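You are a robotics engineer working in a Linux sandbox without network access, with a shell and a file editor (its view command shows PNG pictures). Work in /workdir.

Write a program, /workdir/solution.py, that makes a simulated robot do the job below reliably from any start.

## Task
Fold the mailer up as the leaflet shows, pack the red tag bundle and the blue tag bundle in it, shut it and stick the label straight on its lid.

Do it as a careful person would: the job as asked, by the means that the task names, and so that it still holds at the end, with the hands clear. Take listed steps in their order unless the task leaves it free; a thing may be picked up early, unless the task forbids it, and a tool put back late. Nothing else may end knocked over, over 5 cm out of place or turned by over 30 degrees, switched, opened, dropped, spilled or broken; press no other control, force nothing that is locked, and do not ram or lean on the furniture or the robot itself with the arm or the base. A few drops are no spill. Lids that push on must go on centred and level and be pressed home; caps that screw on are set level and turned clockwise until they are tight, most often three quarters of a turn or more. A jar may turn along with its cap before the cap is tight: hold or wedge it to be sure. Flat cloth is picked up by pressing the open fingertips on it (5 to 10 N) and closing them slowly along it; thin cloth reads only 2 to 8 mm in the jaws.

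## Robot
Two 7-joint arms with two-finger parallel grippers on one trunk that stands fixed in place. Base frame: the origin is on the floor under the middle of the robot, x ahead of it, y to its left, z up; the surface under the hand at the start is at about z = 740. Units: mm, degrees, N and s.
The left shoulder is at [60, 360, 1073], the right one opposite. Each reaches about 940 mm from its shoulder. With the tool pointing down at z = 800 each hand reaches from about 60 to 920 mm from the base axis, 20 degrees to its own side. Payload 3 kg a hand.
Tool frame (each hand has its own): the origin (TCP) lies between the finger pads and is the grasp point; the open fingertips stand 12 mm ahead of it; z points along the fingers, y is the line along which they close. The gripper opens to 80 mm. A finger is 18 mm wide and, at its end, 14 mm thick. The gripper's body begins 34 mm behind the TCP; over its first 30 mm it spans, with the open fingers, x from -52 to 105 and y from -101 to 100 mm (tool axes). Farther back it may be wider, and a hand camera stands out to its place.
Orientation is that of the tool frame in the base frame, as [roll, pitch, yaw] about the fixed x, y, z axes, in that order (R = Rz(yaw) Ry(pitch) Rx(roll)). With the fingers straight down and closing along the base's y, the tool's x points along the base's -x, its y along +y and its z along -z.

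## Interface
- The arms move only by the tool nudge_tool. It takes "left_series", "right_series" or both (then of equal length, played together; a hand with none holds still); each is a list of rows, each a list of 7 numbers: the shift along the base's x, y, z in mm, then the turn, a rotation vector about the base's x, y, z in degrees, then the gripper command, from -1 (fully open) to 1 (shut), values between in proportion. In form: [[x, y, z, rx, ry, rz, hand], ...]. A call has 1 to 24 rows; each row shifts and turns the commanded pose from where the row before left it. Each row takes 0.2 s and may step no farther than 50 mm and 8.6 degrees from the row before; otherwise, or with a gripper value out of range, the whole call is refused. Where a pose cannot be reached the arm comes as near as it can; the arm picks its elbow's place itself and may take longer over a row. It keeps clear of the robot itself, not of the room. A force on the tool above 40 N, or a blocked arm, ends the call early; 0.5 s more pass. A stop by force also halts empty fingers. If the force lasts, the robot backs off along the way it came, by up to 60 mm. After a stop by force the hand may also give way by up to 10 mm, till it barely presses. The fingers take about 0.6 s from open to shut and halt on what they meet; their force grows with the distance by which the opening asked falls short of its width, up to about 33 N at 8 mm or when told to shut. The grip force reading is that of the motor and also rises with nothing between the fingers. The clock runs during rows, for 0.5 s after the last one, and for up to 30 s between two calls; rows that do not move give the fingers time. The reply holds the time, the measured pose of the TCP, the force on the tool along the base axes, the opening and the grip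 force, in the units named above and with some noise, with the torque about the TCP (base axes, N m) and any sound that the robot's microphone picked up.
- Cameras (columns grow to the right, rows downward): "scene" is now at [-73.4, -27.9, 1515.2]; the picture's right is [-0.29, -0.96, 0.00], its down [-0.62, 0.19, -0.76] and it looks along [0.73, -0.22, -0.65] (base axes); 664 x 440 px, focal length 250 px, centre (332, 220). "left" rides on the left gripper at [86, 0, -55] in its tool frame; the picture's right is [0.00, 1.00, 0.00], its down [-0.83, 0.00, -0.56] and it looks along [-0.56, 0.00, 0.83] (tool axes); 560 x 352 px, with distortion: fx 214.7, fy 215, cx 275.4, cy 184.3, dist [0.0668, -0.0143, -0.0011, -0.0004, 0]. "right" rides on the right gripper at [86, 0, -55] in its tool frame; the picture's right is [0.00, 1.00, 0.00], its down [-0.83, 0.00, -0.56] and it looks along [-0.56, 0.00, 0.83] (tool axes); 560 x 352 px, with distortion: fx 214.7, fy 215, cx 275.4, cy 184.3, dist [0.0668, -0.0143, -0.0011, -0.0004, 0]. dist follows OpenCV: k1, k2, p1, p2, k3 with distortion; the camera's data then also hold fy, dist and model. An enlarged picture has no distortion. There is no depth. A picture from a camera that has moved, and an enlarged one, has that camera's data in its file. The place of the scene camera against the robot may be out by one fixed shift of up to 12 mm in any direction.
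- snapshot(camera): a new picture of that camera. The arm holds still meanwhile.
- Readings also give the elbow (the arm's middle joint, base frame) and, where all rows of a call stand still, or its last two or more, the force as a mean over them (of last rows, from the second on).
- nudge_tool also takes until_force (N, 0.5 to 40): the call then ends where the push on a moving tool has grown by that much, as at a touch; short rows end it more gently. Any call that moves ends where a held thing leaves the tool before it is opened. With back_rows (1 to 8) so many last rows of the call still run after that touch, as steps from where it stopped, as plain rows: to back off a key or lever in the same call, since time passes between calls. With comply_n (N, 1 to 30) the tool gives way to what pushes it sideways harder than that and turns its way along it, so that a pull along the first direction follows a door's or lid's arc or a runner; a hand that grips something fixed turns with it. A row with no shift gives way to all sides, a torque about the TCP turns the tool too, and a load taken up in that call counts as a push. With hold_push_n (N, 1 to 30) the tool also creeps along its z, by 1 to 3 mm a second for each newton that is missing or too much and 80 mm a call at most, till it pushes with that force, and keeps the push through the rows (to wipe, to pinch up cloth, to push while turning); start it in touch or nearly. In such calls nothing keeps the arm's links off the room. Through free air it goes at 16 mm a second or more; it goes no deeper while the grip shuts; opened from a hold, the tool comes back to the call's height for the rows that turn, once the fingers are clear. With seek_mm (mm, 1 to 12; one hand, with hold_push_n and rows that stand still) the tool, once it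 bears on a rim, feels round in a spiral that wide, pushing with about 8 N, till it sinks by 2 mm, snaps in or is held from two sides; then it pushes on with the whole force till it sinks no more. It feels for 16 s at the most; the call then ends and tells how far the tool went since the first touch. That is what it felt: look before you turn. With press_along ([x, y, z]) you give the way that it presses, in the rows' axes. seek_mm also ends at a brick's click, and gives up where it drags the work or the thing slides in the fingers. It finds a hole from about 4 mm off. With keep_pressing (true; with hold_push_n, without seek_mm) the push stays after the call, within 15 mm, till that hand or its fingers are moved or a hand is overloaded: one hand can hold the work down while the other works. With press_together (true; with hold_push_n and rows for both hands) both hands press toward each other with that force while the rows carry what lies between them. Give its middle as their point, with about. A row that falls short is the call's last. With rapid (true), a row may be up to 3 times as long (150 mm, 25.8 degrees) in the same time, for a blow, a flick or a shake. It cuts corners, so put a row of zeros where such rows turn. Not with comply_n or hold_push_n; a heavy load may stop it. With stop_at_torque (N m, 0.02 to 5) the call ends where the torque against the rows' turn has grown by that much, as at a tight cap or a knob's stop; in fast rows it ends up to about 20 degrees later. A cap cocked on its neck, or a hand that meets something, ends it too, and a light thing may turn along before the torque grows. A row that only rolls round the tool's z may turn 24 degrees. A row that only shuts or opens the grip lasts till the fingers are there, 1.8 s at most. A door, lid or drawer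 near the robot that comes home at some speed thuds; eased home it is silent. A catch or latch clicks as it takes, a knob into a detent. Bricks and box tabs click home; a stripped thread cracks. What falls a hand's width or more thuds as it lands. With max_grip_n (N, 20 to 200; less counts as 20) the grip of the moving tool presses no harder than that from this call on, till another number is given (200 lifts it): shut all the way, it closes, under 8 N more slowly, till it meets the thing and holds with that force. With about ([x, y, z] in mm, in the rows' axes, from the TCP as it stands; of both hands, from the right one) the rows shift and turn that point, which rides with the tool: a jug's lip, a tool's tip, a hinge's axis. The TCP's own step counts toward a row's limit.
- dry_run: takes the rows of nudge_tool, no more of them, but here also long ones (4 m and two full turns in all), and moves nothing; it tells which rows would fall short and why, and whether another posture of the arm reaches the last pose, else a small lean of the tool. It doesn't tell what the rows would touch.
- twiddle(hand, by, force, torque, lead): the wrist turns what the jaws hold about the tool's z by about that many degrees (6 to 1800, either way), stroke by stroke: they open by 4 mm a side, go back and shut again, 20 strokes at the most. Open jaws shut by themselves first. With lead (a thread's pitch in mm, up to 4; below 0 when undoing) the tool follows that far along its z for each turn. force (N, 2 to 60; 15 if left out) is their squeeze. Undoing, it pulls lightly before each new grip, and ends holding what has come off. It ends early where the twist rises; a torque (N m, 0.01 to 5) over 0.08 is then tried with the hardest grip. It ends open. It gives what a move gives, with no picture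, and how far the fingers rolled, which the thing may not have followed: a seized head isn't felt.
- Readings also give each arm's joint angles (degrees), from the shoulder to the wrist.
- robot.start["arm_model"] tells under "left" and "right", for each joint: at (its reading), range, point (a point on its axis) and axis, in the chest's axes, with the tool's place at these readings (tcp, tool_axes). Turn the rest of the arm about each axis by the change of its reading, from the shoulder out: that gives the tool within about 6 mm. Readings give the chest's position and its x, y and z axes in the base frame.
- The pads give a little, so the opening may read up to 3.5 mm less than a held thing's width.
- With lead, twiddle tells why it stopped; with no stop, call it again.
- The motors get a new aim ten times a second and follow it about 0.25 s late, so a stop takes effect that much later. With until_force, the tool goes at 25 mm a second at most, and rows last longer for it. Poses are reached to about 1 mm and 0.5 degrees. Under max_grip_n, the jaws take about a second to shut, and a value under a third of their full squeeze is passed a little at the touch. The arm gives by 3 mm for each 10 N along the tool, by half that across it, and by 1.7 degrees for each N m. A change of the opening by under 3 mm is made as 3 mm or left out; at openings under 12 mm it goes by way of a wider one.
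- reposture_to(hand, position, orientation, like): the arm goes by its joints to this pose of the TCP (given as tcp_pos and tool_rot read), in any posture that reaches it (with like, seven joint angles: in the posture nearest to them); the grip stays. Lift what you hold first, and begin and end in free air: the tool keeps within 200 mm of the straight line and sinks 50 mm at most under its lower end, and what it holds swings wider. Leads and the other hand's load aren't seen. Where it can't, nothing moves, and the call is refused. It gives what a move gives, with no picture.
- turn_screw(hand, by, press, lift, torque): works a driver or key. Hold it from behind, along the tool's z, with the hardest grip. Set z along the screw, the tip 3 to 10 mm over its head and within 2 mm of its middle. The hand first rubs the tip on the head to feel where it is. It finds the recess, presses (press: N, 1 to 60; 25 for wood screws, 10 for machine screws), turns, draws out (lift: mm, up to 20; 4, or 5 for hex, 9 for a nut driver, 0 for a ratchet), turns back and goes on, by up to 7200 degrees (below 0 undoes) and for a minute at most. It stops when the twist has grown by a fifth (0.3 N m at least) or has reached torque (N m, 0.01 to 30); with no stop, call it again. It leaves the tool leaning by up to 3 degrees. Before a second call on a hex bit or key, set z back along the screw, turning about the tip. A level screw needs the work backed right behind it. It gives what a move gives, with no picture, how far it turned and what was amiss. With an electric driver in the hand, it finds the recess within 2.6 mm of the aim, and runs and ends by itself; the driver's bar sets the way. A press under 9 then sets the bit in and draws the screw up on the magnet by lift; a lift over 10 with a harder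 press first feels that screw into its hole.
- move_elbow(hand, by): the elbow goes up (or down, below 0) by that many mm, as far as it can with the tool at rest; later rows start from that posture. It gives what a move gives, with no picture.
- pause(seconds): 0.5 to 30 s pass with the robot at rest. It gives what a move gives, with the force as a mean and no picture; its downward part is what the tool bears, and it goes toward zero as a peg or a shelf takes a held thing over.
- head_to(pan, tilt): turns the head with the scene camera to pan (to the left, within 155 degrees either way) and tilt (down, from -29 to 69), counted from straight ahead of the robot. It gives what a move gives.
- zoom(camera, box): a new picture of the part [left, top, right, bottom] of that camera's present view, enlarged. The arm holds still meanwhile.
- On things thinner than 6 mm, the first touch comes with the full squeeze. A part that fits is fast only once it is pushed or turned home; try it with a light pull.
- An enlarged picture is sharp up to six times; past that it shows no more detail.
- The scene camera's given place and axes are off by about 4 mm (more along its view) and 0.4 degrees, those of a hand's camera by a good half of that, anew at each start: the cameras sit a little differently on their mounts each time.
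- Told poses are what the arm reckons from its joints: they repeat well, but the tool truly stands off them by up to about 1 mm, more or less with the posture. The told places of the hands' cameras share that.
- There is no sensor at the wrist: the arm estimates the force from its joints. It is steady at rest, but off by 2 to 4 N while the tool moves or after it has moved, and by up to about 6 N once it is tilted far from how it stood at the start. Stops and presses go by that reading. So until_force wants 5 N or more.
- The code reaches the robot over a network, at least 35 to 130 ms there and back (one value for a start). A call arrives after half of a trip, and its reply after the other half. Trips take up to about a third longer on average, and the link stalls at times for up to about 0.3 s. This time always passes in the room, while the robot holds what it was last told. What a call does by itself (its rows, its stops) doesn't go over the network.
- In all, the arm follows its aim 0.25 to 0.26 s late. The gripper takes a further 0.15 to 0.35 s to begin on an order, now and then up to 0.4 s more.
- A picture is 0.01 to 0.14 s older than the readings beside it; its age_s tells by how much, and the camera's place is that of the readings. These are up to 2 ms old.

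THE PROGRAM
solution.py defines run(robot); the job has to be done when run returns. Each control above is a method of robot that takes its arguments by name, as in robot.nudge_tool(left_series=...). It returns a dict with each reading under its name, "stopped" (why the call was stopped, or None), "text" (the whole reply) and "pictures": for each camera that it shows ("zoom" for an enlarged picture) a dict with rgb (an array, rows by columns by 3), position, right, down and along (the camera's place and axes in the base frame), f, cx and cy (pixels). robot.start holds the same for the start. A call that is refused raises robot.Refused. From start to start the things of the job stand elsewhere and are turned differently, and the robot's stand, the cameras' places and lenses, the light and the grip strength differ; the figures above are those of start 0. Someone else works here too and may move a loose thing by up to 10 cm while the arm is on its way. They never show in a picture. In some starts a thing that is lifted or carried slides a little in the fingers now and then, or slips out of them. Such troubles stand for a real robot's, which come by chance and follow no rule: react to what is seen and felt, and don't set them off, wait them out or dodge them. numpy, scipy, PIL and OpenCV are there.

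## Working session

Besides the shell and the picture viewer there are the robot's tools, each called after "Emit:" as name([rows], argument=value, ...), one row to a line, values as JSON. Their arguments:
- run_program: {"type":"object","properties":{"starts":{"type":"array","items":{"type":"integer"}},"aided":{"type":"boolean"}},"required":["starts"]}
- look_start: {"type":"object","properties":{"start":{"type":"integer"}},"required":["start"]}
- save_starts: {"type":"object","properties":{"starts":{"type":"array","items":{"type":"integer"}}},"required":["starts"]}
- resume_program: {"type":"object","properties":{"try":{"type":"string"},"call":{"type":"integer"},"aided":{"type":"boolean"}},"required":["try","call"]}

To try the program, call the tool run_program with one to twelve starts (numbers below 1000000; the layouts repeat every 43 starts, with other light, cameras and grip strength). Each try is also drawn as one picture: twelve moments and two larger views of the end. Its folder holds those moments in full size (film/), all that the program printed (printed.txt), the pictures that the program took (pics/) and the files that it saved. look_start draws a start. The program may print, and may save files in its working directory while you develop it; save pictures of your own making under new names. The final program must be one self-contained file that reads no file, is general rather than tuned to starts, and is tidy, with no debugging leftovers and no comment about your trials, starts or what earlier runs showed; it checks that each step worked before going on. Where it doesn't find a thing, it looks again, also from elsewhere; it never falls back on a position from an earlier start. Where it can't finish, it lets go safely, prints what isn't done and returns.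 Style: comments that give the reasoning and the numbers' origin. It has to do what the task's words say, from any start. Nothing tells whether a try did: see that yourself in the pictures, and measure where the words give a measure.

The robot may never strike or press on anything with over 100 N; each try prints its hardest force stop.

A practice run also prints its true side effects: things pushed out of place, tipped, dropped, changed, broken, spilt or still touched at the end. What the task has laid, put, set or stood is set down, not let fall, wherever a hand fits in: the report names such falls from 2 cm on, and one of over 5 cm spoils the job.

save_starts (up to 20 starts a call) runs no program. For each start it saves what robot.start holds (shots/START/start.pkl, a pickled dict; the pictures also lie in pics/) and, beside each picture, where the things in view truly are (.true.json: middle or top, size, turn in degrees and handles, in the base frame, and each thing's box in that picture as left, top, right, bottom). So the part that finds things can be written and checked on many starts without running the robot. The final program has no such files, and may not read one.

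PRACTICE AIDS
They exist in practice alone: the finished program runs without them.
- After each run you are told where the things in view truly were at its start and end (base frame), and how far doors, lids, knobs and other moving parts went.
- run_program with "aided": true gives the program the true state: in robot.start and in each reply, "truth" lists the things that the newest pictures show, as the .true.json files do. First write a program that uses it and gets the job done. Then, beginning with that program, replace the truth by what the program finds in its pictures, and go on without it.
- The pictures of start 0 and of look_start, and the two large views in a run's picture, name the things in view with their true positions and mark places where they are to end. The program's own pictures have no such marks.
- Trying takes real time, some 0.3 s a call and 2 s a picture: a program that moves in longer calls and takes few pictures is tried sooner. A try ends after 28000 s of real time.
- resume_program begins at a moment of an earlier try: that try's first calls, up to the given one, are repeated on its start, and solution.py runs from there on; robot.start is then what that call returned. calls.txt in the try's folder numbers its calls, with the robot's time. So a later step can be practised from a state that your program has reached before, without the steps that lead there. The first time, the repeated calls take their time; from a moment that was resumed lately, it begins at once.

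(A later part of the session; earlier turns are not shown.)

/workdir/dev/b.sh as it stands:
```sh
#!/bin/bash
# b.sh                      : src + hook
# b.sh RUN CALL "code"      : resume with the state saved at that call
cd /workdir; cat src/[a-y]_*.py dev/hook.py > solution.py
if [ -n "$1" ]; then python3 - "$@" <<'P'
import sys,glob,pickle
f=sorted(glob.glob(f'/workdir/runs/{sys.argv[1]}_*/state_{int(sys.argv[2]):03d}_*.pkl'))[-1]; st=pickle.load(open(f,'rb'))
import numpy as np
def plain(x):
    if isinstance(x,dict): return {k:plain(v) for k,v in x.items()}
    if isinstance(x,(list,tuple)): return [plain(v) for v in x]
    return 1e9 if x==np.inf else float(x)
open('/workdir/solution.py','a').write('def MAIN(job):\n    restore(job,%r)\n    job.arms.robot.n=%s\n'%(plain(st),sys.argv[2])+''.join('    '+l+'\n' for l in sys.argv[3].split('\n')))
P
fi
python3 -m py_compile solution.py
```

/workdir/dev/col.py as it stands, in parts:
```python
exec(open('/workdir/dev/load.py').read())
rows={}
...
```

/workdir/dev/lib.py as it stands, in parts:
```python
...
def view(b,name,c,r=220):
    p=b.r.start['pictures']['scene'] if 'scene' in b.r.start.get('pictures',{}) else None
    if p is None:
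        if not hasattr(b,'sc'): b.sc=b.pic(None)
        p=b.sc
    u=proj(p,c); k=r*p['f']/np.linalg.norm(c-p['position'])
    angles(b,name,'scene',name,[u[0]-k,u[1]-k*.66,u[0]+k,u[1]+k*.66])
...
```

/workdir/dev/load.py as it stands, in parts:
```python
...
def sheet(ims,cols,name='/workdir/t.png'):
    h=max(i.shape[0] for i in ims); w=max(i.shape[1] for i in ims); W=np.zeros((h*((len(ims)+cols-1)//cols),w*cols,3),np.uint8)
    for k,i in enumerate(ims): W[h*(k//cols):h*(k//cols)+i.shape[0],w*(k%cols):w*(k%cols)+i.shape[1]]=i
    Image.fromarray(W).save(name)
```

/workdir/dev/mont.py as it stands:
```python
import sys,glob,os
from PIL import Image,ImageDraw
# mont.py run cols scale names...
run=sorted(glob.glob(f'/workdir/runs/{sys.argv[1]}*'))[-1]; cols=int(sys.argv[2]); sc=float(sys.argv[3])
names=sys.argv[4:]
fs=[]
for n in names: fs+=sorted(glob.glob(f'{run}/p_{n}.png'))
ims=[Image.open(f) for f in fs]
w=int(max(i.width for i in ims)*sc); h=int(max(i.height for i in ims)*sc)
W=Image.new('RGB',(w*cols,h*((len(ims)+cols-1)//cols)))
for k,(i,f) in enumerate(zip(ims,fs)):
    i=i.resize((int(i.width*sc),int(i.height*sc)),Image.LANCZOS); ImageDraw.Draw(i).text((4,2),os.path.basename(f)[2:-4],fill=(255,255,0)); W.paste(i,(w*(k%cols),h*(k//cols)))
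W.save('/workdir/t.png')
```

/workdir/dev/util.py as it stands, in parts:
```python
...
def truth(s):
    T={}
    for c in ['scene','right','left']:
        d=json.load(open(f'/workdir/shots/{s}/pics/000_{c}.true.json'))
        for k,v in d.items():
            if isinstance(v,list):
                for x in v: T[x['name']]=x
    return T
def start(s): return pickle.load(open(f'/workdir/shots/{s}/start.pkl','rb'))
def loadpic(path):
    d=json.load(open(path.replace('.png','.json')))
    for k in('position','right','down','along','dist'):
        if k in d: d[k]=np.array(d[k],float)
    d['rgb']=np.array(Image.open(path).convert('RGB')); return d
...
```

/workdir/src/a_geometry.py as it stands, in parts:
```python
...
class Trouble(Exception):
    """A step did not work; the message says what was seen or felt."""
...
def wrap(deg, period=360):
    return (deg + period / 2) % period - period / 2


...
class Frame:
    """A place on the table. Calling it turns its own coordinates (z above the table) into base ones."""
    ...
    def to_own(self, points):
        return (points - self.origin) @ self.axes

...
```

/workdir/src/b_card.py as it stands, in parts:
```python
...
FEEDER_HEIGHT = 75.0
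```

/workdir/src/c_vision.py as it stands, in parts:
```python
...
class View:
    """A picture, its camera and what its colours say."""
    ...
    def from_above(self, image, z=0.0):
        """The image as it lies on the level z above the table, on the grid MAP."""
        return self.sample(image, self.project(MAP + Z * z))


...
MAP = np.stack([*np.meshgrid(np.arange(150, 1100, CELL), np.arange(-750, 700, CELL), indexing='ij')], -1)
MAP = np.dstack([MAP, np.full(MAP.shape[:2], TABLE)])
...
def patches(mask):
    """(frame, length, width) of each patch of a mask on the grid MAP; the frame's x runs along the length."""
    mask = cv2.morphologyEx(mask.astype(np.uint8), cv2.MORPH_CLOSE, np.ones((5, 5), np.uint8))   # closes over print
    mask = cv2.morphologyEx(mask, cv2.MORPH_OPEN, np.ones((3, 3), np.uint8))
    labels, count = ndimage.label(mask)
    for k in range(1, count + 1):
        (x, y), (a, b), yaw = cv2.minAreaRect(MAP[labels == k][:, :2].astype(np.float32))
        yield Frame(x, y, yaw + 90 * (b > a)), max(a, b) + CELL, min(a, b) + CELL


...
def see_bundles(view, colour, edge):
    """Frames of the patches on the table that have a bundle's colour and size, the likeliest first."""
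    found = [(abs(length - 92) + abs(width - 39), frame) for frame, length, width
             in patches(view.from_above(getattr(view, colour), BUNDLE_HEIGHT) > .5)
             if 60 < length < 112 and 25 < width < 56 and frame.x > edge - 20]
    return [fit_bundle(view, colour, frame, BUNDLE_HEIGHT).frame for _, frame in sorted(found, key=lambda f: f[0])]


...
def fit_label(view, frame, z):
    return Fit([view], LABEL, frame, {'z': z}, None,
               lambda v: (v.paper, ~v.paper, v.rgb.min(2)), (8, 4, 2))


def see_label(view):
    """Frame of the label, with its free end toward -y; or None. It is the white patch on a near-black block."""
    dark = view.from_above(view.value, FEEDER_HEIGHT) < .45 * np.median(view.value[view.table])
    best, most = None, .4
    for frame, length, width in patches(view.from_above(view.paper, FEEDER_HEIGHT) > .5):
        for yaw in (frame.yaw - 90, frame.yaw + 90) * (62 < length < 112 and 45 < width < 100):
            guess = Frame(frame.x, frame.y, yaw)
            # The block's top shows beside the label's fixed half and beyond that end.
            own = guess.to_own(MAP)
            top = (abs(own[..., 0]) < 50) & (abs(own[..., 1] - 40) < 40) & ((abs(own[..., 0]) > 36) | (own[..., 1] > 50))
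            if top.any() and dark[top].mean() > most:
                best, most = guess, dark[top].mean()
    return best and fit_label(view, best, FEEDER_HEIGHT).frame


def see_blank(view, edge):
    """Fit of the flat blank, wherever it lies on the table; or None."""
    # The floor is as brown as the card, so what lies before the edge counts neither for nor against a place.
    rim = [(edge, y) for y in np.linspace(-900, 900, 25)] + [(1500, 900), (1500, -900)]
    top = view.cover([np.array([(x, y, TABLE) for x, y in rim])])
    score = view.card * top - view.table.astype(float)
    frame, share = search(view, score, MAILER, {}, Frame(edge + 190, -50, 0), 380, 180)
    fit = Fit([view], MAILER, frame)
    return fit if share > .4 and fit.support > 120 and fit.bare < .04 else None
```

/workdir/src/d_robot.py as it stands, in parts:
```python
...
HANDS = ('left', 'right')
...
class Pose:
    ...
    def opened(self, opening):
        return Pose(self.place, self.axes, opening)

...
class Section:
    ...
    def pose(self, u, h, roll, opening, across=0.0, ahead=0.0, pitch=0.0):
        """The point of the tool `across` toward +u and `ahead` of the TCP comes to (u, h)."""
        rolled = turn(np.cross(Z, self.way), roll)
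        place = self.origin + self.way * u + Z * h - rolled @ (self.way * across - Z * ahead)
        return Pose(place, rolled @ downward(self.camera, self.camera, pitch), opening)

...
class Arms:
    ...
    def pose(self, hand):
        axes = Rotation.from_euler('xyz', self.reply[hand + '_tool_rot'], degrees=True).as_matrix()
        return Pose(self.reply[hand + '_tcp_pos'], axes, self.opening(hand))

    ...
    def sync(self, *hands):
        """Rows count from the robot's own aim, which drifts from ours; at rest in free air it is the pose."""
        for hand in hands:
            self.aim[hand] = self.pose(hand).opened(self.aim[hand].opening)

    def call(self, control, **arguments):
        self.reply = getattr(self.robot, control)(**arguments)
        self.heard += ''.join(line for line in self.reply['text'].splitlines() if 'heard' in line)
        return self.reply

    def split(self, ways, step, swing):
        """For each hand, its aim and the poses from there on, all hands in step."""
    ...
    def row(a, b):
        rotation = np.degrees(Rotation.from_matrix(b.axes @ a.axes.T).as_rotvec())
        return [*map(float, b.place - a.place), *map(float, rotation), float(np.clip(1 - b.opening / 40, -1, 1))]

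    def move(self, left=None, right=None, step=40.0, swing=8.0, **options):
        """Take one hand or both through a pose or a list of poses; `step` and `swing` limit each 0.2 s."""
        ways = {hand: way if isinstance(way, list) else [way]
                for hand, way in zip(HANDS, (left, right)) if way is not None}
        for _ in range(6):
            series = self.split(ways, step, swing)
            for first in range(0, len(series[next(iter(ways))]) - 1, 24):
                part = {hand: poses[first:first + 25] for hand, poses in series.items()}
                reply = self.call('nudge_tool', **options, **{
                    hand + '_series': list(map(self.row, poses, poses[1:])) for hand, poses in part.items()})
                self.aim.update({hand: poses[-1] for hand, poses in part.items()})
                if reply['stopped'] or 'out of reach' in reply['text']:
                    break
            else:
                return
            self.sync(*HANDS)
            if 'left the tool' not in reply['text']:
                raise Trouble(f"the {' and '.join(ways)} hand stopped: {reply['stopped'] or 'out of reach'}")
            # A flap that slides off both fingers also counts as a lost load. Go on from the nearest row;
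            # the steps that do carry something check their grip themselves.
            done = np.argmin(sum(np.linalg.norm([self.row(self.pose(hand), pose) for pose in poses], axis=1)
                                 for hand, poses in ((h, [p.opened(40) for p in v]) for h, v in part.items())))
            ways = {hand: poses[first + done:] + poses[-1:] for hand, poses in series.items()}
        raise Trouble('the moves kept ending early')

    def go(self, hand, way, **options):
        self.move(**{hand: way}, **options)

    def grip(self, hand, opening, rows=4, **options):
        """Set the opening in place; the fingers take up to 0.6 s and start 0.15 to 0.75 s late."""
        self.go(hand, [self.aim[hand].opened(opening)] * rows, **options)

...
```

Emit:
resume_program(try="runs/102_start9", call=276, aided=true)

```text
start 9: the program ran to its end; ended at 625 s after 15 calls; force stops 1, the hardest at 40 N; side effects: order box lid is still touched; order box flap is still touched; order box left side is still touched; picture: runs/106_start9/film.png
truly, at the start (base frame, mm): mailer middle [561.0, -145.0, 741.0], turned -88.0 degrees; red tag bundle middle [630.0, 182.0, 748.0], turned -117.0 degrees; mailer inside top [565.0, -145.0, 743.0], turned -88.0 degrees; blue tag bundle middle [755.0, 134.0, 748.0], turned -159.0 degrees; label middle [728.0, -439.0, 815.0], turned -119.0 degrees; mailer right back ear middle [646.0, -251.0, 741.0], turned to 0.0 degrees (shut 90.0, open 0.0); mailer right wall top middle [566.0, -294.0, 741.0], turned to 0.0 degrees (shut 90.0, open 0.0); mailer right inner wall middle [567.0, -326.0, 741.0], turned to 0.0 degrees (shut 90.0, open 0.0); mailer right outer wall middle [565.0, -262.0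, 741.0], turned to -0.0 degrees (shut 90.0, open 0.0); mailer right lid wing middle [728.0, -238.0, 741.0], turned to 0.0 degrees (shut 90.0, open 0.0); mailer right front ear middle [483.0, -257.0, 741.0], turned to -0.0 degrees (shut 90.0, open 0.0); mailer back wall middle [644.0, -143.0, 741.0], turned to -0.0 degrees (shut 90.0, open 0.0); label feeder middle [764.0, -458.0, 777.0], turned -119.0 degrees; mailer lid middle [724.0, -140.0, 741.0], turned to -0.0 degrees (shut 90.0, open 0.0); mailer left inner wall middle [555.0, 35.0, 741.0], turned to 0.0 degrees (shut 90.0, open 0.0); mailer front wall middle [479.0, -148.0, 741.0], turned to 0.0 degrees (shut 90.0, open 0.0)
truly, at the end (base frame, mm): mailer middle [601.0, -57.0, 741.0], turned -107.0 degrees; blue tag bundle middle [594.0, -83.0, 751.0], turned 163.0 degrees; label middle [728.0, -439.0, 815.0], turned -119.0 degrees; mailer left wall top middle [625.0, 24.0, 799.0], turned to 90.0 degrees (shut 90.0, open 0.0); mailer left lid wing middle [619.0, 18.0, 807.0], turned to 88.2 degrees (shut 90.0, open 0.0); mailer tuck flap middle [561.0, -46.0, 826.0], turned to 112.6 degrees (shut 90.0, open 0.0); mailer lid middle [608.0, -59.0, 825.0], turned to 58.5 degrees (shut 90.0, open 0.0); mailer left outer wall middle [626.0, 27.0, 770.0], turned to 89.5 degrees (shut 90.0, open 0.0); mailer front wall middle [549.0, -42.0, 770.0], turned to 89.9 degrees (shut 90.0, open 0.0); mailer right lid wing middle [575.0, -130.0, 807.0], turned to 89.1 degrees (shut 90.0, open 0.0); mailer right wall top middle [576.0, -139.0, 799.0], turned to 88.5 degrees (shut 90.0, open 0.0); mailer back wall middle [652.0, -73.0, 770.0], turned to 91.3 degrees (shut 90.0, open 0.0); mailer right inner wall middle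 [577.0, -135.0, 771.0], turned to 90.8 degrees (shut 90.0, open 0.0); mailer right outer wall middle [575.0, -142.0, 770.0], turned to 89.5 degrees (shut 90.0, open 0.0); mailer leaflet middle [973.0, -60.0, 873.0], turned -94.0 degrees; head plate middle [640.0, 397.0, 758.0], turned 0.0 degrees
truly, parts that move: mailer right back ear turns from 90 (shut) to 0 (open) degrees: 0 at the start, 0 to 0 on the way, 0 at the end; mailer right wall top turns from 90 (shut) to 0 (open) degrees: 0 at the start, 0 to 88.5 on the way, 88.5 at the end; mailer right inner wall turns from 90 (shut) to 0 (open) degrees: 0 at the start, 0 to 90.8 on the way, 90.8 at the end; mailer right outer wall turns from 90 (shut) to 0 (open) degrees: -0 at the start, -0 to 89.5 on the way, 89.5 at the end; mailer right lid wing turns from 90 (shut) to 0 (open) degrees: 0 at the start, 0 to 89.1 on the way, 89.1 at the end; mailer right front ear turns from 90 (shut) to 0 (open) degrees: -0 at the start, -0 to -0 on the way, -0 at the end; mailer back wall turns from 90 (shut) to 0 (open) degrees: -0 at the start, -0 to 91.3 on the way, 91.3 at the end; mailer lid turns from 90 (shut) to 0 (open) degrees: -0 at the start, -10.6 to 58.5 on the way, 58.5 at the end
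  279 measure r err -0.0,1.1,-0.7 n154 b0.00 L~-10 T~59 | BW=91 FW=90 LFE=90 LIW=89 LLW=88 LWT=90 L=-11 RIW=91 RLW=89 ROW=90 RWT=88
   !288 ['stopped in row 5 (left hand): the force on the tool passed its limit at 40 N (the readings are from after the stop); the']
TROUBLE 288 the right hand stopped: stopped in row 5 (left hand): the force on the tool passed its limit at 40 N (the readings are from after the stop); the commanded pose is now the measured one [('shut', 1227)]
left [-96.6   1.   69.2] [ 0.7  0.3 -0.1] 76.6 [  -5.   46.   31.  105.   28.   36. -111.]
right [ -0.4 -22.6 104.9] [ 0.  -2.2  2.2] 38.2 [ 36.  26.  -4. 127.   7.  11. -49.]
BW=91 FW=90 LFE=90 LIW=89 LLW=88 LOW=90 LWT=90 L=58 RLW=89 RWT=88 TF=112
BW=91 FW=90 LFE=90 LIW=89 LLW=88 LOW=90 LWT=90 L=58 RLW=89 RWT=88 TF=116
BW=91 FW=90 LLW=88 LOW=90 LWT=90 L=58 RIW=91 RLW=89 ROW=90 RWT=88 TF=113
```

```bash
cd /workdir; python3 dev/mont.py 106 3 1 'end*'; tail -8 runs/106_*/calls.txt
```

```text
284 613.7 s reposture_to
285 617.8 s nudge_tool
286 619.5 s nudge_tool
287 622.8 s nudge_tool
288 624.3 s nudge_tool
289 624.5 s snapshot
290 624.8 s snapshot
291 625.1 s snapshot
```

View /workdir/t.png

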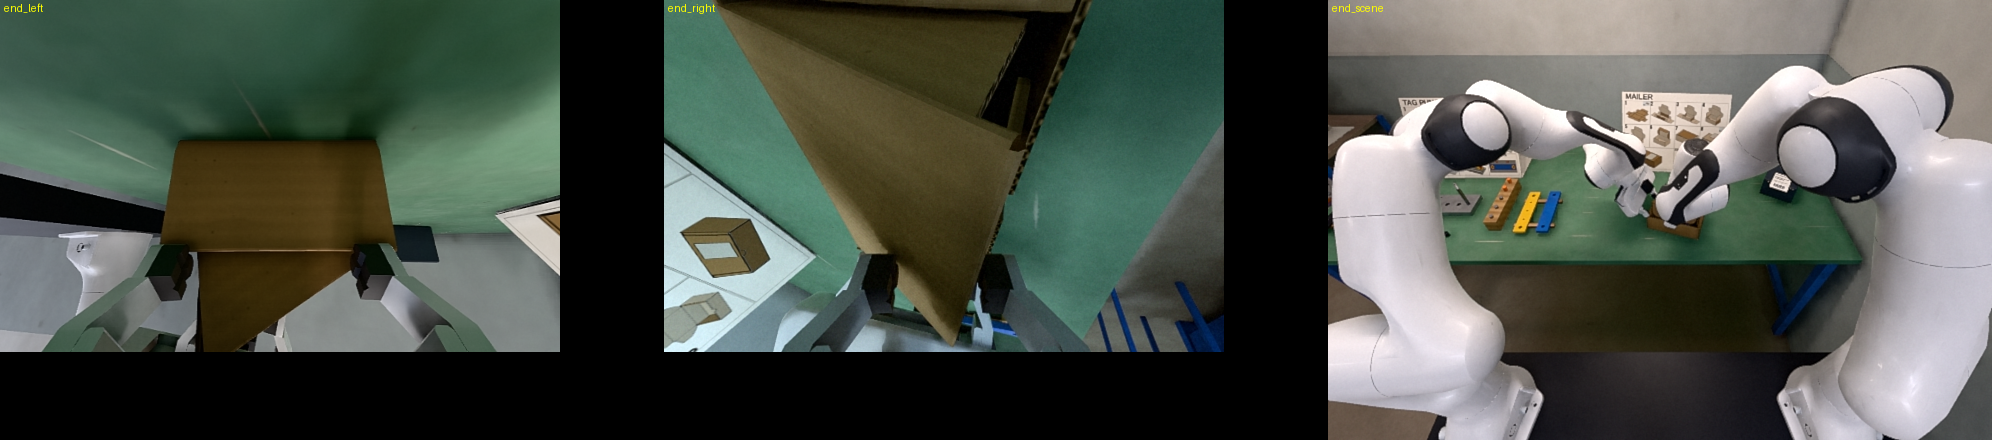

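```bash
cd /workdir; python3 - <<'E'
p='src/d_robot.py'; s=open(p).read()
old=s[s.index("    def move(self, left=None"):s.index("    def go(self, hand, way")]
new='''    def move(self, left=None, right=None, step=40.0, swing=8.0, **options):
        """Take one hand or both through a pose or a list of poses; `step` and `swing` limit each 0.2 s."""
        ways = {hand: way if isinstance(way, list) else [way]
                for hand, way in zip(HANDS, (left, right)) if way is not None}
        jolts = 0
        for _ in range(8):
            series = self.split(ways, step, swing)
            for first in range(0, len(series[next(iter(ways))]) - 1, 24):
                part = {hand: poses[first:first + 25] for hand, poses in series.items()}
                reply = self.call('nudge_tool', **options, **{
                    hand + '_series': list(map(self.row, poses, poses[1:])) for hand, poses in part.items()})
                self.aim.update({hand: poses[-1] for hand, poses in part.items()})
                if reply['stopped'] or 'out of reach' in reply['text']:
                    break
            else:
                return
            # A stop takes the press off a hand that holds the work down, so that hand has to press anew.
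            pressing = {hand: [self.aim[hand]] for hand in HANDS if hand not in ways
                        and np.linalg.norm(self.aim[hand].place - self.pose(hand).place) > 2.5}
            self.sync(*HANDS)
            # A flap that slides off both fingers counts as a lost load, and card that catches for a moment as
            # an overload. Neither harms, so go on from the nearest row; the steps check their grips themselves.
            jolts += 'left the tool' not in reply['text']
            if jolts > 2 or not reply['stopped']:
                raise Trouble(f"the {' and '.join(ways)} hand stopped: {reply['stopped'] or 'out of reach'}")
            done = np.argmin(sum(np.linalg.norm([self.row(self.pose(hand), pose.opened(40)) for pose in poses], axis=1)
                                 for hand, poses in part.items()))
            ways = {hand: poses[first + done:] + poses[-1:] for hand, poses in series.items()} | pressing
        raise Trouble('the moves kept ending early')

'''
s=s.replace(old,new)
open(p,'w').write(s)
E
dev/b.sh 102 276 "job.rest('left')
job.shut()
peek(job,'end',('scene','right'),hs='')
job.inspect_side('right')
trace_all(job,('scene',),'r')
job.box0=job.box; job.box=job.label
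job.take_label()
print(job.arms.robot.T['label'])"
```

```text
(no output)
```

Emit:
resume_program(try="runs/102_start9", call=276, aided=true)

```text
start 9: the program crashed; ended at 645 s after 26 calls; force stops 0; side effects: none; picture: runs/107_start9/film.png
truly, at the start (base frame, mm): mailer middle [561.0, -145.0, 741.0], turned -88.0 degrees; red tag bundle middle [630.0, 182.0, 748.0], turned -117.0 degrees; mailer inside top [565.0, -145.0, 743.0], turned -88.0 degrees; blue tag bundle middle [755.0, 134.0, 748.0], turned -159.0 degrees; label middle [728.0, -439.0, 815.0], turned -119.0 degrees; mailer right back ear middle [646.0, -251.0, 741.0], turned to 0.0 degrees (shut 90.0, open 0.0); mailer right wall top middle [566.0, -294.0, 741.0], turned to 0.0 degrees (shut 90.0, open 0.0); mailer right inner wall middle [567.0, -326.0, 741.0], turned to 0.0 degrees (shut 90.0, open 0.0); mailer right outer wall middle [565.0, -262.0, 741.0], turned to -0.0 degrees (shut 90.0, open 0.0); mailer right lid wing middle [728.0, -238.0, 741.0], turned to 0.0 degrees (shut 90.0, open 0.0); mailer right front ear middle [483.0, -257.0, 741.0], turned to -0.0 degrees (shut 90.0, open 0.0); mailer back wall middle [644.0, -143.0, 741.0], turned to -0.0 degrees (shut 90.0, open 0.0); label feeder middle [764.0, -458.0, 777.0], turned -119.0 degrees; mailer lid middle [724.0, -140.0, 741.0], turned to -0.0 degrees (shut 90.0, open 0.0); mailer left inner wall middle [555.0, 35.0, 741.0], turned to 0.0 degrees (shut 90.0, open 0.0); mailer front wall middle [479.0, -148.0, 741.0], turned to 0.0 degrees (shut 90.0, open 0.0)
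truly, at the end (base frame, mm): mailer middle [596.0, -59.0, 741.0], turned -108.0 degrees; blue tag bundle middle [587.0, -84.0, 751.0], turned 161.0 degrees; label middle [728.0, -439.0, 815.0], turned -119.0 degrees; mailer left wall top middle [622.0, 22.0, 799.0], turned to 90.0 degrees (shut 90.0, open 0.0); mailer left outer wall middle [623.0, 25.0, 770.0], turned to 89.5 degrees (shut 90.0, open 0.0); mailer left inner wall middle [621.0, 18.0, 771.0], turned to 89.2 degrees (shut 90.0, open 0.0); mailer left front ear middle [593.0, 31.0, 769.0], turned to 89.5 degrees (shut 90.0, open 0.0); mailer lid middle [596.0, -59.0, 796.0], turned to 91.5 degrees (shut 90.0, open 0.0); label feeder middle [764.0, -458.0, 777.0], turned -119.0 degrees; mailer front wall middle [544.0, -42.0, 770.0], turned to 89.5 degrees (shut 90.0, open 0.0); mailer back wall middle [646.0, -76.0, 770.0], turned to 91.0 degrees (shut 90.0, open 0.0); mailer right wall top middle [569.0, -140.0, 799.0], turned to 88.5 degrees (shut 90.0, open 0.0); mailer right inner wall middle [570.0, -136.0, 771.0], turned to 90.8 degrees (shut 90.0, open 0.0); mailer right outer wall middle [568.0, -143.0, 770.0], turned to 89.5 degrees (shut 90.0, open 0.0); mailer leaflet middle [973.0, -60.0, 873.0], turned -94.0 degrees; head plate middle [640.0, 397.0, 758.0], turned 0.0 degrees
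truly, parts that move: mailer right back ear turns from 90 (shut) to 0 (open) degrees: 0 at the start, 0 to 0 on the way, 0 at the end; mailer right wall top turns from 90 (shut) to 0 (open) degrees: 0 at the start, 0 to 88.5 on the way, 88.5 at the end; mailer right inner wall turns from 90 (shut) to 0 (open) degrees: 0 at the start, 0 to 90.8 on the way, 90.8 at the end; mailer right outer wall turns from 90 (shut) to 0 (open) degrees: -0 at the start, -0 to 89.5 on the way, 89.5 at the end; mailer right lid wing turns from 90 (shut) to 0 (open) degrees: 0 at the start, 0 to 89.1 on the way, 89.1 at the end; mailer right front ear turns from 90 (shut) to 0 (open) degrees: -0 at the start, -0 to 89.5 on the way, 89.5 at the end; mailer back wall turns from 90 (shut) to 0 (open) degrees: -0 at the start, -0 to 91.3 on the way, 91 at the end; mailer lid turns from 90 (shut) to 0 (open) degrees: -0 at the start, -10.6 to 91.5 on the way, 91.5 at the end
  279 measure r err -0.0,1.1,-0.7 n154 b0.00 L~-10 T~59 | BW=91 FW=90 LFE=90 LIW=89 LLW=88 LWT=90 L=-11 RIW=91 RLW=89 ROW=90 RWT=88
   !287 ['stopped in row 13 (right hand): the held thing left the tool; the commanded pose is now the measured one']
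292 shut q [ 23.  18.   7. 122.  12.  32. -54.]
  > end 
       BW=91 FW=90 LFE=90 LIW=89 LLW=89 LOW=90 LWT=90 L=92 RFE=90 RIW=91 RLW=89 RWT=88 TF=88 @3.4,0.1,-1.7 t0
  297 measure r err -0.2,1.5,0.1 n216 b0.00  | FW=90 LFE=90 LIW=89 LLW=89 LOW=90 LWT=90 L=92 RFE=90 RIW=91 RLW=89 ROW=90 RWT=88 TF=88
  > t01s r [-66.1 260.3 289.8] e[0. 0. 0.] F[-1.3 -0.1 -1.2] w56.2 
       BW=91 FW=90 LFE=90 LIW=89 LOW=90 LWT=90 L=92 RIW=91 RLW=89 ROW=90 RWT=88 @267.1,302.2,11.2 t0
  > t02m r [  0.5 -20.4 199.1] e[ 0.5 -0.4 -0.9] F[ 0.7 -0.2  1.4] w80.0 
       BW=91 FW=90 LFE=90 LIW=89 LOW=90 LWT=90 L=92 RIW=91 RLW=89 ROW=90 RWT=88 @267.1,302.2,11.2 t0
Traceback (most recent call last):
  File "solution.py", line 1361, in run
    try: MAIN(job)
         ~~~~^^^^^
  File "solution.py", line 1410, in MAIN
    job.take_label()
    ~~~~~~~~~~~~~~^^
  File "solution.py", line 1341, in w
    r = f(*a, **k); t = spy.T.get('mailer'); tag = '%d %s%s' % (spy.n, n, ' ' + a[0][0] if a and isinstance(a[0], str) else '')
  File "solution.py", line 1249, in take_label
    section = Section(self.label(0, -14.2, FEEDER_HEIGHT - HALF_CARD), self.label.way(0, 1), self.label.way(1, 0))
                      ~~~~~~~~~~^^^^^^^^^^^^^^^^^^^^^^^^^^^^^^^^^^^^^
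TypeError: 'NoneType' object is not callable
```

```bash
cd /workdir; ls runs/107_*/pics | tail -6; cp $(ls runs/107_*/pics/*right.png | tail -1) t.png
```

```text
354_zoom.json
354_zoom.png
356_zoom.json
356_zoom.png
357_right.json
357_right.png
```

View /workdir/t.png

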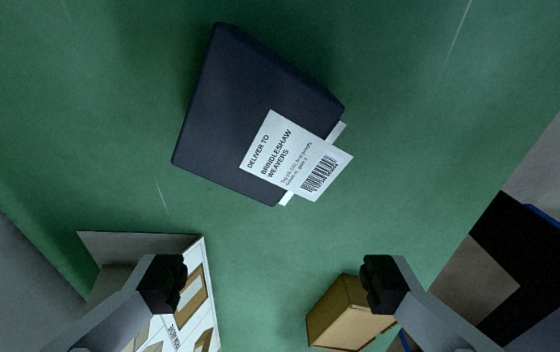

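```bash
cd /workdir; cat dev/load.py; cat > /tmp/l1.py <<'E'
exec(open('/workdir/dev/load.py').read())
v=View(loadpic('/workdir/runs/107_start9/pics/357_right'))
print([(str(f),l,w) for f,l,w in patches(v.from_above(v.paper, FEEDER_HEIGHT) > .5)])
print(np.median(v.value[v.table]), v.rgb[100,240], v.rgb[60,220], v.rgb[150,290], v.rgb[130,340])
E
python3 /tmp/l1.py
```

```text
import sys,time; sys.path.insert(0,'/workdir/dev')
from util import *
import glob
for _f in sorted(glob.glob('/workdir/src/[a-y]_*.py')): exec(compile(open(_f).read(),_f,'exec'))
np.set_printoptions(precision=2,suppress=True,linewidth=170)
def draw(view,shape,frame,folds={},col=(255,0,255),im=None,k=1):
    im=cv2.resize(view.data['rgb'],None,fx=k,fy=k,interpolation=cv2.INTER_CUBIC) if im is None else im
    for u in view.project(shape.place(shape.border,frame,folds)):
        if abs(u).max()<3000: cv2.circle(im,tuple(np.round((u+.5)*k-.5).astype(int).tolist()),0,col,-1)
    return im
def sheet(ims,cols,name='/workdir/t.png'):
    h=max(i.shape[0] for i in ims); w=max(i.shape[1] for i in ims); W=np.zeros((h*((len(ims)+cols-1)//cols),w*cols,3),np.uint8)
    for k,i in enumerate(ims): W[h*(k//cols):h*(k//cols)+i.shape[0],w*(k%cols):w*(k%cols)+i.shape[1]]=i
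    Image.fromarray(W).save(name)Traceback (most recent call last):
  File "/tmp/l1.py", line 2, in <module>
    v=View(loadpic('/workdir/runs/107_start9/pics/357_right'))
           ~~~~~~~^^^^^^^^^^^^^^^^^^^^^^^^^^^^^^^^^^^^^^^^^^^
  File "/workdir/dev/util.py", line 13, in loadpic
    d=json.load(open(path.replace('.png','.json')))
                ~~~~^^^^^^^^^^^^^^^^^^^^^^^^^^^^^^
FileNotFoundError: [Errno 2] No such file or directory: '/workdir/runs/107_start9/pics/357_right'
```

```bash
cd /workdir; sed -i "s#357_right'#357_right.png'#" /tmp/l1.py; python3 /tmp/l1.py
```

```text
[('(495.0, -133.5) turned 135.0', 353.0178527832031, 106.94468688964844), ('(504.6, -414.3) turned 124.7', 114.56515502929688, 43.79338073730469), ('(729.9, -435.0) turned 59.7', 91.96923828125, 91.32139587402344), ('(854.2, -254.7) turned 73.9', 158.8389129638672, 50.24459457397461), ('(971.8, -155.9) turned 89.0', 287.35302734375, 259.86663818359375), ('(952.5, -342.0) turned -180.0', 30.0, 9.0)]
93.785484 [24.31 34.08 44.99] [21.69 32.98 43.73] [186.22 214.47 227.84] [130.19 151.27 161.83]
```

```bash
cd /workdir; python3 - <<'E'
p='src/c_vision.py'; s=open(p).read()
s=s.replace("""    mask = cv2.morphologyEx(mask, cv2.MORPH_OPEN, np.ones((3, 3), np.uint8))
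""","""    mask = cv2.morphologyEx(mask, cv2.MORPH_OPEN, cv2.getStructuringElement(cv2.MORPH_ELLIPSE, (7, 7)))  # drops glints
""")
old=s[s.index("    dark = view.from_above(view.value, FEEDER_HEIGHT)"):s.index("    return best and fit_label")]
new='''    value, table = (view.from_above(image, FEEDER_HEIGHT) for image in (view.value, view.table))
    best, most = None, .5
    for frame, length, width in patches(view.from_above(view.paper, FEEDER_HEIGHT) > .5):
        for yaw in (frame.yaw - 90, frame.yaw + 90) * (62 < length < 112 and 45 < width < 80):
            guess = Frame(frame.x, frame.y, yaw)
            x, y, _ = np.moveaxis(guess.to_own(MAP), -1, 0)
            dark = (value < .4 * np.percentile(value[np.hypot(x, y) < 25], 70)) & (table < .5)
            # The block's top shows beside the label's fixed half and beyond that end.
            top = (abs(x) < 50) & (abs(y - 40) < 40) & ((abs(x) > 36) | (y > 50))
            if dark[top].mean() > most:
                best, most = guess, dark[top].mean()
'''
s=s.replace(old,new)
open(p,'w').write(s)
E
cat > dev/v4.py <<'E'
exec(open('/workdir/dev/load.py').read())
LAY=pickle.load(open('/tmp/lay3.pkl','rb'))
def err(f,t,per=360): return None if f is None else np.round([f.x-t['centre'][0],f.y-t['centre'][1],wrap(f.yaw-t['yaw'],per)]).astype(int).tolist()
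v=View(loadpic('/workdir/runs/107_start9/pics/357_right.png')); print(see_label(v))
for s in range(45):
    S=start(s); T=truth(s); v=View(S['pictures']['scene']); e=LAY[s%43]['edge']; o=[]
    r=err(see_label(v),T['label']) if 'label' in T else 'n/a'
    if r is None or r=='n/a' or max(map(abs,r))>14: o.append(('label',r))
    for c in('red','blue'):
        f=[f for f in see_bundles(v,c,e) if f.y<560]; t=T.get(c+' tag bundle'); r=t and err(f[0] if f else None,t,180)
        if not r or max(map(abs,r))>18: o.append((c,r,bool(t)))
    if o: print(s,o)
E
python3 dev/v4.py
```

```text
None
0 [('label', [17, -13, -1])]
1 [('label', [17, -20, -180]), ('blue', None, True)]
4 [('label', [5, -18, -1])]
9 [('label', [2, 0, 180])]
10 [('label', None)]
12 [('label', [19, -4, 1]), ('red', [27, -12, 0], True)]
15 [('label', [14, -7, -180])]
17 [('blue', None, True)]
20 [('label', None)]
25 [('red', None, True)]
32 [('label', None)]
34 [('label', [15, -6, -1])]
36 [('red', [20, 3, -1], True), ('blue', [22, 1, 0], True)]
42 [('label', [18, -14, 0])]
44 [('label', [-16, 6, -80])]
```

```bash
cd /workdir; python3 - <<'E'
p='src/c_vision.py'; s=open(p).read()
old=s[s.index("def see_label(view):"):s.index("def see_blank(view")]
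new='''def see_label(view):
    """Frame of the label, with its free end toward -y; or None. It is the white patch on a near-black block."""
    value, table = (view.from_above(image, FEEDER_HEIGHT) for image in (view.value, view.table))
    best, most = None, .5
    for frame, length, width in patches(view.from_above(view.paper, FEEDER_HEIGHT) > .5):
        if 62 < length < 112 and 45 < width < 80:
            guess = Frame(frame.x, frame.y, wrap(frame.yaw, 180) - 90)      # the feeder faces whoever works here
            x, y, _ = np.moveaxis(guess.to_own(MAP), -1, 0)
            dark = (value < .4 * np.percentile(value[np.hypot(x, y) < 25], 70)) & (table < .5)
            # The block's top shows beside the label's fixed half and beyond that end.
            top = (abs(x) < 54) & (abs(y - 45) < 40) & ((abs(x) > 38) | (y > 52))
            if dark[top].mean() > most:
                best, most = guess, dark[top].mean()
    return best and fit_label(view, best, FEEDER_HEIGHT).frame


'''
s=s.replace(old,new)
open(p,'w').write(s)
E
cat > /tmp/l1.py <<'E'
exec(open('/workdir/dev/load.py').read())
ims=[]
for v in [View(loadpic('/workdir/runs/107_start9/pics/357_right.png'))]+[View(start(s)['pictures']['scene']) for s in (10,20,32,44)]:
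    print([(str(f),round(l),round(w)) for f,l,w in patches(v.from_above(v.paper, FEEDER_HEIGHT) > .5) if f.y<-200 and 400<f.x<850], see_label(v))
    m=np.dstack([v.from_above(v.rgb[...,k],75) for k in range(3)]); p=v.from_above(v.paper,75)>.5; t=v.from_above(v.table,75)>.5
    k=np.dstack([p*255,t*255,0*p]); ims+=[cv2.resize(np.vstack([m[70:240,30:190],k[70:240,30:190]]).astype(np.uint8),None,fx=1.5,fy=1.5)]
sheet(ims,5)
E
python3 /tmp/l1.py
```

```text
[('(505.4, -417.7) turned 125.5', 86, 41), ('(728.5, -437.4) turned 149.0', 91, 81)] None
[('(493.5, -547.5) turned -180.0', 690, 408), ('(642.0, -474.0) turned 45.0', 20, 20), ('(705.0, -517.5) turned 80.5', 85, 62)] None
[('(556.5, -558.0) turned -180.0', 816, 387)] None
[('(616.5, -549.0) turned 0.0', 936, 405)] None
[('(453.0, -546.0) turned -180.0', 609, 411), ('(635.0, -479.2) turned 78.7', 71, 62), ('(786.3, -597.6) turned 87.0', 116, 85)] (632.3, -486.5) turned -15.4
```

View /workdir/t.png

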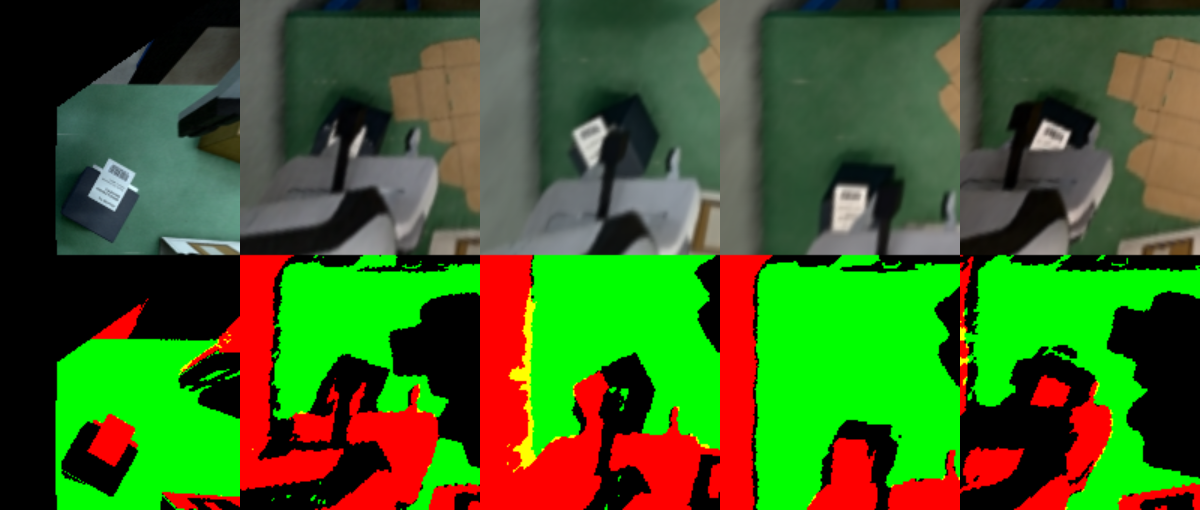

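```bash
cd /workdir; python3 - <<'E'
p='src/c_vision.py'; s=open(p).read()
old=s[s.index("def see_label(view):"):s.index("def see_blank(view")]
new='''def see_label(view):
    """Frame of the label, with its free end toward -y; or None. It is the white patch on a near-black block."""
    value, table, paper = (view.from_above(image, FEEDER_HEIGHT) for image in (view.value, view.table, view.paper))
    best, most = None, .55
    for frame, length, width in patches(paper > .5):
        if not (62 < length < 112 and 45 < width < 100):       # the feeder's shiny peeling edge may widen it
            continue
        near = np.linalg.norm(MAP[..., :2] - frame.origin[:2], axis=-1) < 110
        dark = (value[near] < .4 * np.median(value[near & (paper > .5)])) & (table[near] < .5)
        for yaw in range(-150, -29, 3):     # the feeder faces whoever works here
            guess = Frame(frame.x, frame.y, yaw)
            x, y, _ = guess.to_own(MAP[near]).T
            # The block's top shows beside the label's fixed half and beyond that end.
            top = (abs(x) < 54) & (abs(y - 42) < 45) & ((abs(x) > 33) | (y > 46))
            share = dark[top].mean() * (1 + paper[near][(abs(x) < 30) & (abs(y) < 42)].mean()) / 2
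            if share > most:
                best, most = guess, share
    return best and fit_label(view, best, FEEDER_HEIGHT).frame


'''
s=s.replace(old,new).replace("v.rgb.min(2)), (8, 4, 2))","v.rgb.min(2)), (12, 8, 4, 2))")
open(p,'w').write(s)
E
python3 dev/v4.py; python3 - <<'E'
exec(open('/workdir/dev/load.py').read())
import glob
for s in range(45):
    S=start(s); T=truth(s); v=View(S['pictures']['right']); f=see_label(v); t=T.get('label')
    if f: print(s,np.round([f.x-t['centre'][0],f.y-t['centre'][1],wrap(f.yaw-t['yaw'])],1),end=' ')
E
```

```text
(728.5, -438.6) turned -119.5
0 [('label', [18, -12, -1])]
1 [('label', [17, -20, 1]), ('blue', None, True)]
4 [('label', [5, -18, -1])]
10 [('label', None)]
12 [('label', [19, -4, 1]), ('red', [27, -12, 0], True)]
17 [('blue', None, True)]
20 [('label', None)]
25 [('red', None, True)]
32 [('label', None)]
34 [('label', [15, -6, -1])]
36 [('label', None), ('red', [20, 3, -1], True), ('blue', [22, 1, 0], True)]
42 [('label', [18, -14, 0])]
44 [('label', None)]
0 [ 0.2 -1.2 -0.5] 1 [ 3.7 -2.3  0.1] 2 [ 0.6  1.1 -0.7] 3 [-0.4 -0.6  0.3] 5 [0.4 1.5 0.5] 7 [ 1.  -1.7 -0.5] 8 [-1.   1.4  0.3] 9 [-0.  -3.4 -0.7] 10 [-2.1 -1.1  0.6] 11 [-5.1 -1.4 -0.8] 12 [-1.   3.7  0.3] 13 [-3.9  1.4  1. ] 14 [-1.8  1.4 -0.7] 15 [-1.5 -1.2 -0.1] 16 [ 1.8 -0.2 -0.1] 17 [-2.4 -0.1 -0.6] 18 [ 3.6 -0.7  0.2] 19 [-4.3 -1.8  0.1] 20 [ 0.  -1.3  0.1] 22 [-3.4 -2.7 -0.5] 23 [ 2.3  2.1 -0.6] 24 [-5.   0.1 -0.7] 25 [ 2.2 -2.4 -0.4] 26 [20.2 -6.2 -0.1] 27 [-2.7 -5.1  0.1] 28 [-0.6 -3.5 -0.7] 29 [-1.6 -0.1 -0.8] 30 [ 1.3  1.  -0.3] 31 [-3.1  1.8 -0.5] 33 [-0.3  1.9 -0.5] 34 [-2.2 -3.2  0.6] 37 [-1.3 -3.5  0. ] 38 [-1.9 -3.  -0.1] 39 [-1.9  0.1 -0.7] 40 [ 1.7  0.2 -0.8] 41 [ 1.  -0.3 -0.3] 42 [-1.1  1.  -0.1] 43 [1.8 4.3 0.1] 44 [-5.7  3.   0.1] 
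```

```bash
cd /workdir; dev/b.sh 107 292 "job.inspect_side('right')
job.rest('left')
def lab(G):
    t=job.arms.robot.T['label']; print('    label',G.to_own(np.array(t['centre'])),'yaw',wrap(t['yaw']-G.yaw),'tilt',t['tilt'],np.array(t['foot_top_z'])-740)
box=job.box
f=job.arms.move; n=[0]
def w(*a,**k):
    f(*a,**k); n[0]+=1
    if n[0] in (3,4,5,6,7,8,10,11,12,13,14): job.box=G; peek(job,'t%02d'%n[0],('right','left')[:1+(n[0]>6)],hs='r'); job.box=box; lab(G)
job.arms.move=w
G=job.label
job.take_label()
G=box
job.stick_label()
peek(job,'end',('left','scene'),hs=''); lab(box)"
```

```text
(no output)
```

Emit:
resume_program(try="runs/107_start9", call=292, aided=true)

```text
start 9: the program ran to its end; ended at 718 s after 56 calls; force stops 0; side effects: none; picture: runs/108_start9/film.png
truly, at the start (base frame, mm): mailer middle [561.0, -145.0, 741.0], turned -88.0 degrees; red tag bundle middle [630.0, 182.0, 748.0], turned -117.0 degrees; mailer inside top [565.0, -145.0, 743.0], turned -88.0 degrees; blue tag bundle middle [755.0, 134.0, 748.0], turned -159.0 degrees; label middle [728.0, -439.0, 815.0], turned -119.0 degrees; mailer right back ear middle [646.0, -251.0, 741.0], turned to 0.0 degrees (shut 90.0, open 0.0); mailer right wall top middle [566.0, -294.0, 741.0], turned to 0.0 degrees (shut 90.0, open 0.0); mailer right inner wall middle [567.0, -326.0, 741.0], turned to 0.0 degrees (shut 90.0, open 0.0); mailer right outer wall middle [565.0, -262.0, 741.0], turned to -0.0 degrees (shut 90.0, open 0.0); mailer right lid wing middle [728.0, -238.0, 741.0], turned to 0.0 degrees (shut 90.0, open 0.0); mailer right front ear middle [483.0, -257.0, 741.0], turned to -0.0 degrees (shut 90.0, open 0.0); mailer back wall middle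 [644.0, -143.0, 741.0], turned to -0.0 degrees (shut 90.0, open 0.0); label feeder middle [764.0, -458.0, 777.0], turned -119.0 degrees; mailer lid middle [724.0, -140.0, 741.0], turned to -0.0 degrees (shut 90.0, open 0.0); mailer left inner wall middle [555.0, 35.0, 741.0], turned to 0.0 degrees (shut 90.0, open 0.0); mailer front wall middle [479.0, -148.0, 741.0], turned to 0.0 degrees (shut 90.0, open 0.0)
truly, at the end (base frame, mm): label middle [587.0, -78.0, 798.0], turned -108.0 degrees; mailer left wall top middle [623.0, 21.0, 799.0], turned to 90.0 degrees (shut 90.0, open 0.0); mailer lid middle [596.0, -60.0, 796.0], turned to 91.5 degrees (shut 90.0, open 0.0); mailer left lid wing middle [622.0, 13.0, 775.0], turned to 88.9 degrees (shut 90.0, open 0.0); mailer left inner wall middle [622.0, 17.0, 771.0], turned to 89.2 degrees (shut 90.0, open 0.0); mailer left outer wall middle [624.0, 24.0, 770.0], turned to 89.5 degrees (shut 90.0, open 0.0); mailer right wall top middle [569.0, -140.0, 799.0], turned to 88.5 degrees (shut 90.0, open 0.0); mailer tuck flap middle [547.0, -43.0, 769.0], turned to 88.0 degrees (shut 90.0, open 0.0); mailer front wall middle [545.0, -42.0, 770.0], turned to 89.4 degrees (shut 90.0, open 0.0); mailer back wall middle [647.0, -77.0, 770.0], turned to 91.0 degrees (shut 90.0, open 0.0); mailer right outer wall middle [567.0, -144.0, 770.0], turned to 89.5 degrees (shut 90.0, open 0.0); mailer right lid wing middle [572.0, -133.0, 775.0], turned to 89.1 degrees (shut 90.0, open 0.0); mailer right inner wall middle [570.0, -137.0, 771.0], turned to 90.8 degrees (shut 90.0, open 0.0); mailer leaflet middle [973.0, -60.0, 873.0], turned -94.0 degrees; label feeder middle [764.0, -458.0, 777.0], turned -119.0 degrees; head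 plate middle [640.0, 397.0, 758.0], turned 0.0 degrees
truly, parts that move: mailer right back ear turns from 90 (shut) to 0 (open) degrees: 0 at the start, 0 to 0 on the way, 0 at the end; mailer right wall top turns from 90 (shut) to 0 (open) degrees: 0 at the start, 0 to 88.5 on the way, 88.5 at the end; mailer right inner wall turns from 90 (shut) to 0 (open) degrees: 0 at the start, 0 to 90.8 on the way, 90.8 at the end; mailer right outer wall turns from 90 (shut) to 0 (open) degrees: -0 at the start, -0 to 89.5 on the way, 89.5 at the end; mailer right lid wing turns from 90 (shut) to 0 (open) degrees: 0 at the start, 0 to 89.1 on the way, 89.1 at the end; mailer right front ear turns from 90 (shut) to 0 (open) degrees: -0 at the start, -0 to 89.5 on the way, 89.5 at the end; mailer back wall turns from 90 (shut) to 0 (open) degrees: -0 at the start, -0 to 91.3 on the way, 91 at the end; mailer lid turns from 90 (shut) to 0 (open) degrees: -0 at the start, -10.6 to 91.5 on the way, 91.5 at the end
 RIW=91 ROW=90 RWT=88 @267.1,302.2,11.2 t0
    label [-0.5  0.2 83. ] yaw -179.78155180729044 tilt 0 [75. 90.]
  > t05 r [  1.1  22.3 142.4] e[0.6 0.8 0.7] F[ 0.5  0.4 -3.3] w0.2 
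       BW=91 FW=90 L=92 RIW=91 ROW=90 RWT=88 @267.1,302.2,11.2 t0
    label [  0.1 -13.2 116. ] yaw -179.78155180729044 tilt 38 [ 90. 141.]
  > t06 r [  0.4  33.3 197.2] e[-0.   1.   0.6] F[-0.6 -0.1 -1.9] w0.2 
       BW=91 FW=90 L=92 RIW=91 ROW=90 RWT=88 @267.1,302.2,11.2 t0
    label [ -0.4  -2.1 170. ] yaw -179.78155180729044 tilt 38 [145. 196.]
309 take_label q [  68.   66.  -69.  114.  135.    8. -155.]
  > t07 r [ 19.7 -26.6 124.9] e[-0.8 -0.3 -0.1] F[ 0.3  0.4 -2.9] w0.2 
       BW=91 FW=90 LFE=90 LIW=89 LLW=89 LOW=90 LWT=90 L=92 RFE=90 RIW=91 RLW=89 ROW=90 RWT=88 TF=88 @-0.0,1.5,0.1 t0
    label [20.9  8.4 98. ] yaw 0.10495385025274118 tilt 38 [ 72. 123.]
  > t08 r [ 19.7 -26.5 125. ] e[-0.8 -0.2 -0. ] F[ 1.3  1.6 -3.4] w0.2 
       BW=91 FW=90 LIW=89 LLW=89 LOW=90 LWT=90 L=92 RFE=90 RIW=91 RLW=89 ROW=90 RWT=88 TF=88 @-0.0,1.5,0.1 t0
    label [20.9  8.4 98. ] yaw 0.10495385025274118 tilt 38 [ 72. 124.]
  > t10 r [ 19.9 -40.3  79.7] e[-0.6 -0.6 -0.3] F[-0.1 -0.6 -2.5] w0.2 
       BW=91 FW=90 LIW=89 LLW=89 LOW=90 LWT=90 L=92 RFE=90 RIW=91 RLW=89 ROW=90 RWT=88 TF=88 @-0.0,1.5,0.1 t0
    label [20.2  0.8 69. ] yaw 0.10495385025274118 tilt 5 [59. 78.]
  > t11 r [ 19.4 -36.1  86.8] e[-1.1 -0.7  0. ] F[ 0.2 -0.3 -2.2] w16.3 
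       BW=91 FW=89 LIW=89 LOW=90 LWT=90 L=92 RFE=90 RIW=91 RLW=89 ROW=90 RWT=88 TF=88 @-0.0,1.5,-0.9 t0
    label [20.2  0.8 69. ] yaw 0.10495385025274118 tilt 15 [59. 79.]
  > t12 r [ 19.8 -65.9  86.9] e[-0.7 -0.5  0.1] F[ 0.5 -0.3 -0.1] w16.3 
       BW=91 FW=89 LIW=89 LOW=90 LWT=90 L=92 RFE=90 RIW=91 RLW=89 ROW=90 RWT=88 TF=88 @-0.0,1.5,-0.9 t0
    label [20.8 -1.1 58. ] yaw 0.10495385025274118 tilt 3 [56. 60.]
  > t13 r [169.5 -76.4 182.4] e[-1.  -1.   0.6] F[-1.  -1.1 -2.2] w16.3 
       BW=91 FW=89 LOW=90 LWT=90 L=92 RIW=91 RLW=89 ROW=90 RWT=88 @-0.0,1.5,-0.9 t0
    label [20.8 -1.1 58. ] yaw 0.10495385025274118 tilt 3 [56. 60.]
  > t14 r [169.5 -76.5 181.7] e[-1.  -1.1 -0.1] F[ 0.7 -1.2 -2.7] w16.3 
       BW=91 FW=89 LLW=89 LOW=90 LWT=90 L=92 RIW=91 RLW=89 ROW=90 RWT=88 @-0.0,1.5,-0.9 t0
    label [20.8 -1.1 58. ] yaw 0.10495385025274118 tilt 3 [56. 60.]
345 stick_label
  > end 
       BW=91 FW=89 LIW=89 LLW=89 LOW=90 LWT=90 L=92 RIW=91 RLW=89 ROW=90 RWT=88 TF=88 @0.9,1.8,-0.9 t0
    label [20.8 -1.1 58. ] yaw 0.10495385025274118 tilt 3 [56. 60.]
```

```bash
cd /workdir; python3 dev/mont.py 108 3 0.9 'end*' 't07*' 't08*' 't10*' | tail -1; python3 -c "
from PIL import Image
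a=Image.open('/workdir/runs/108_start9/film.png'); print(a.size); a.crop((0,600,1280,1000)).save('/workdir/t0.png')"
```

```text
(1280, 1000)
```

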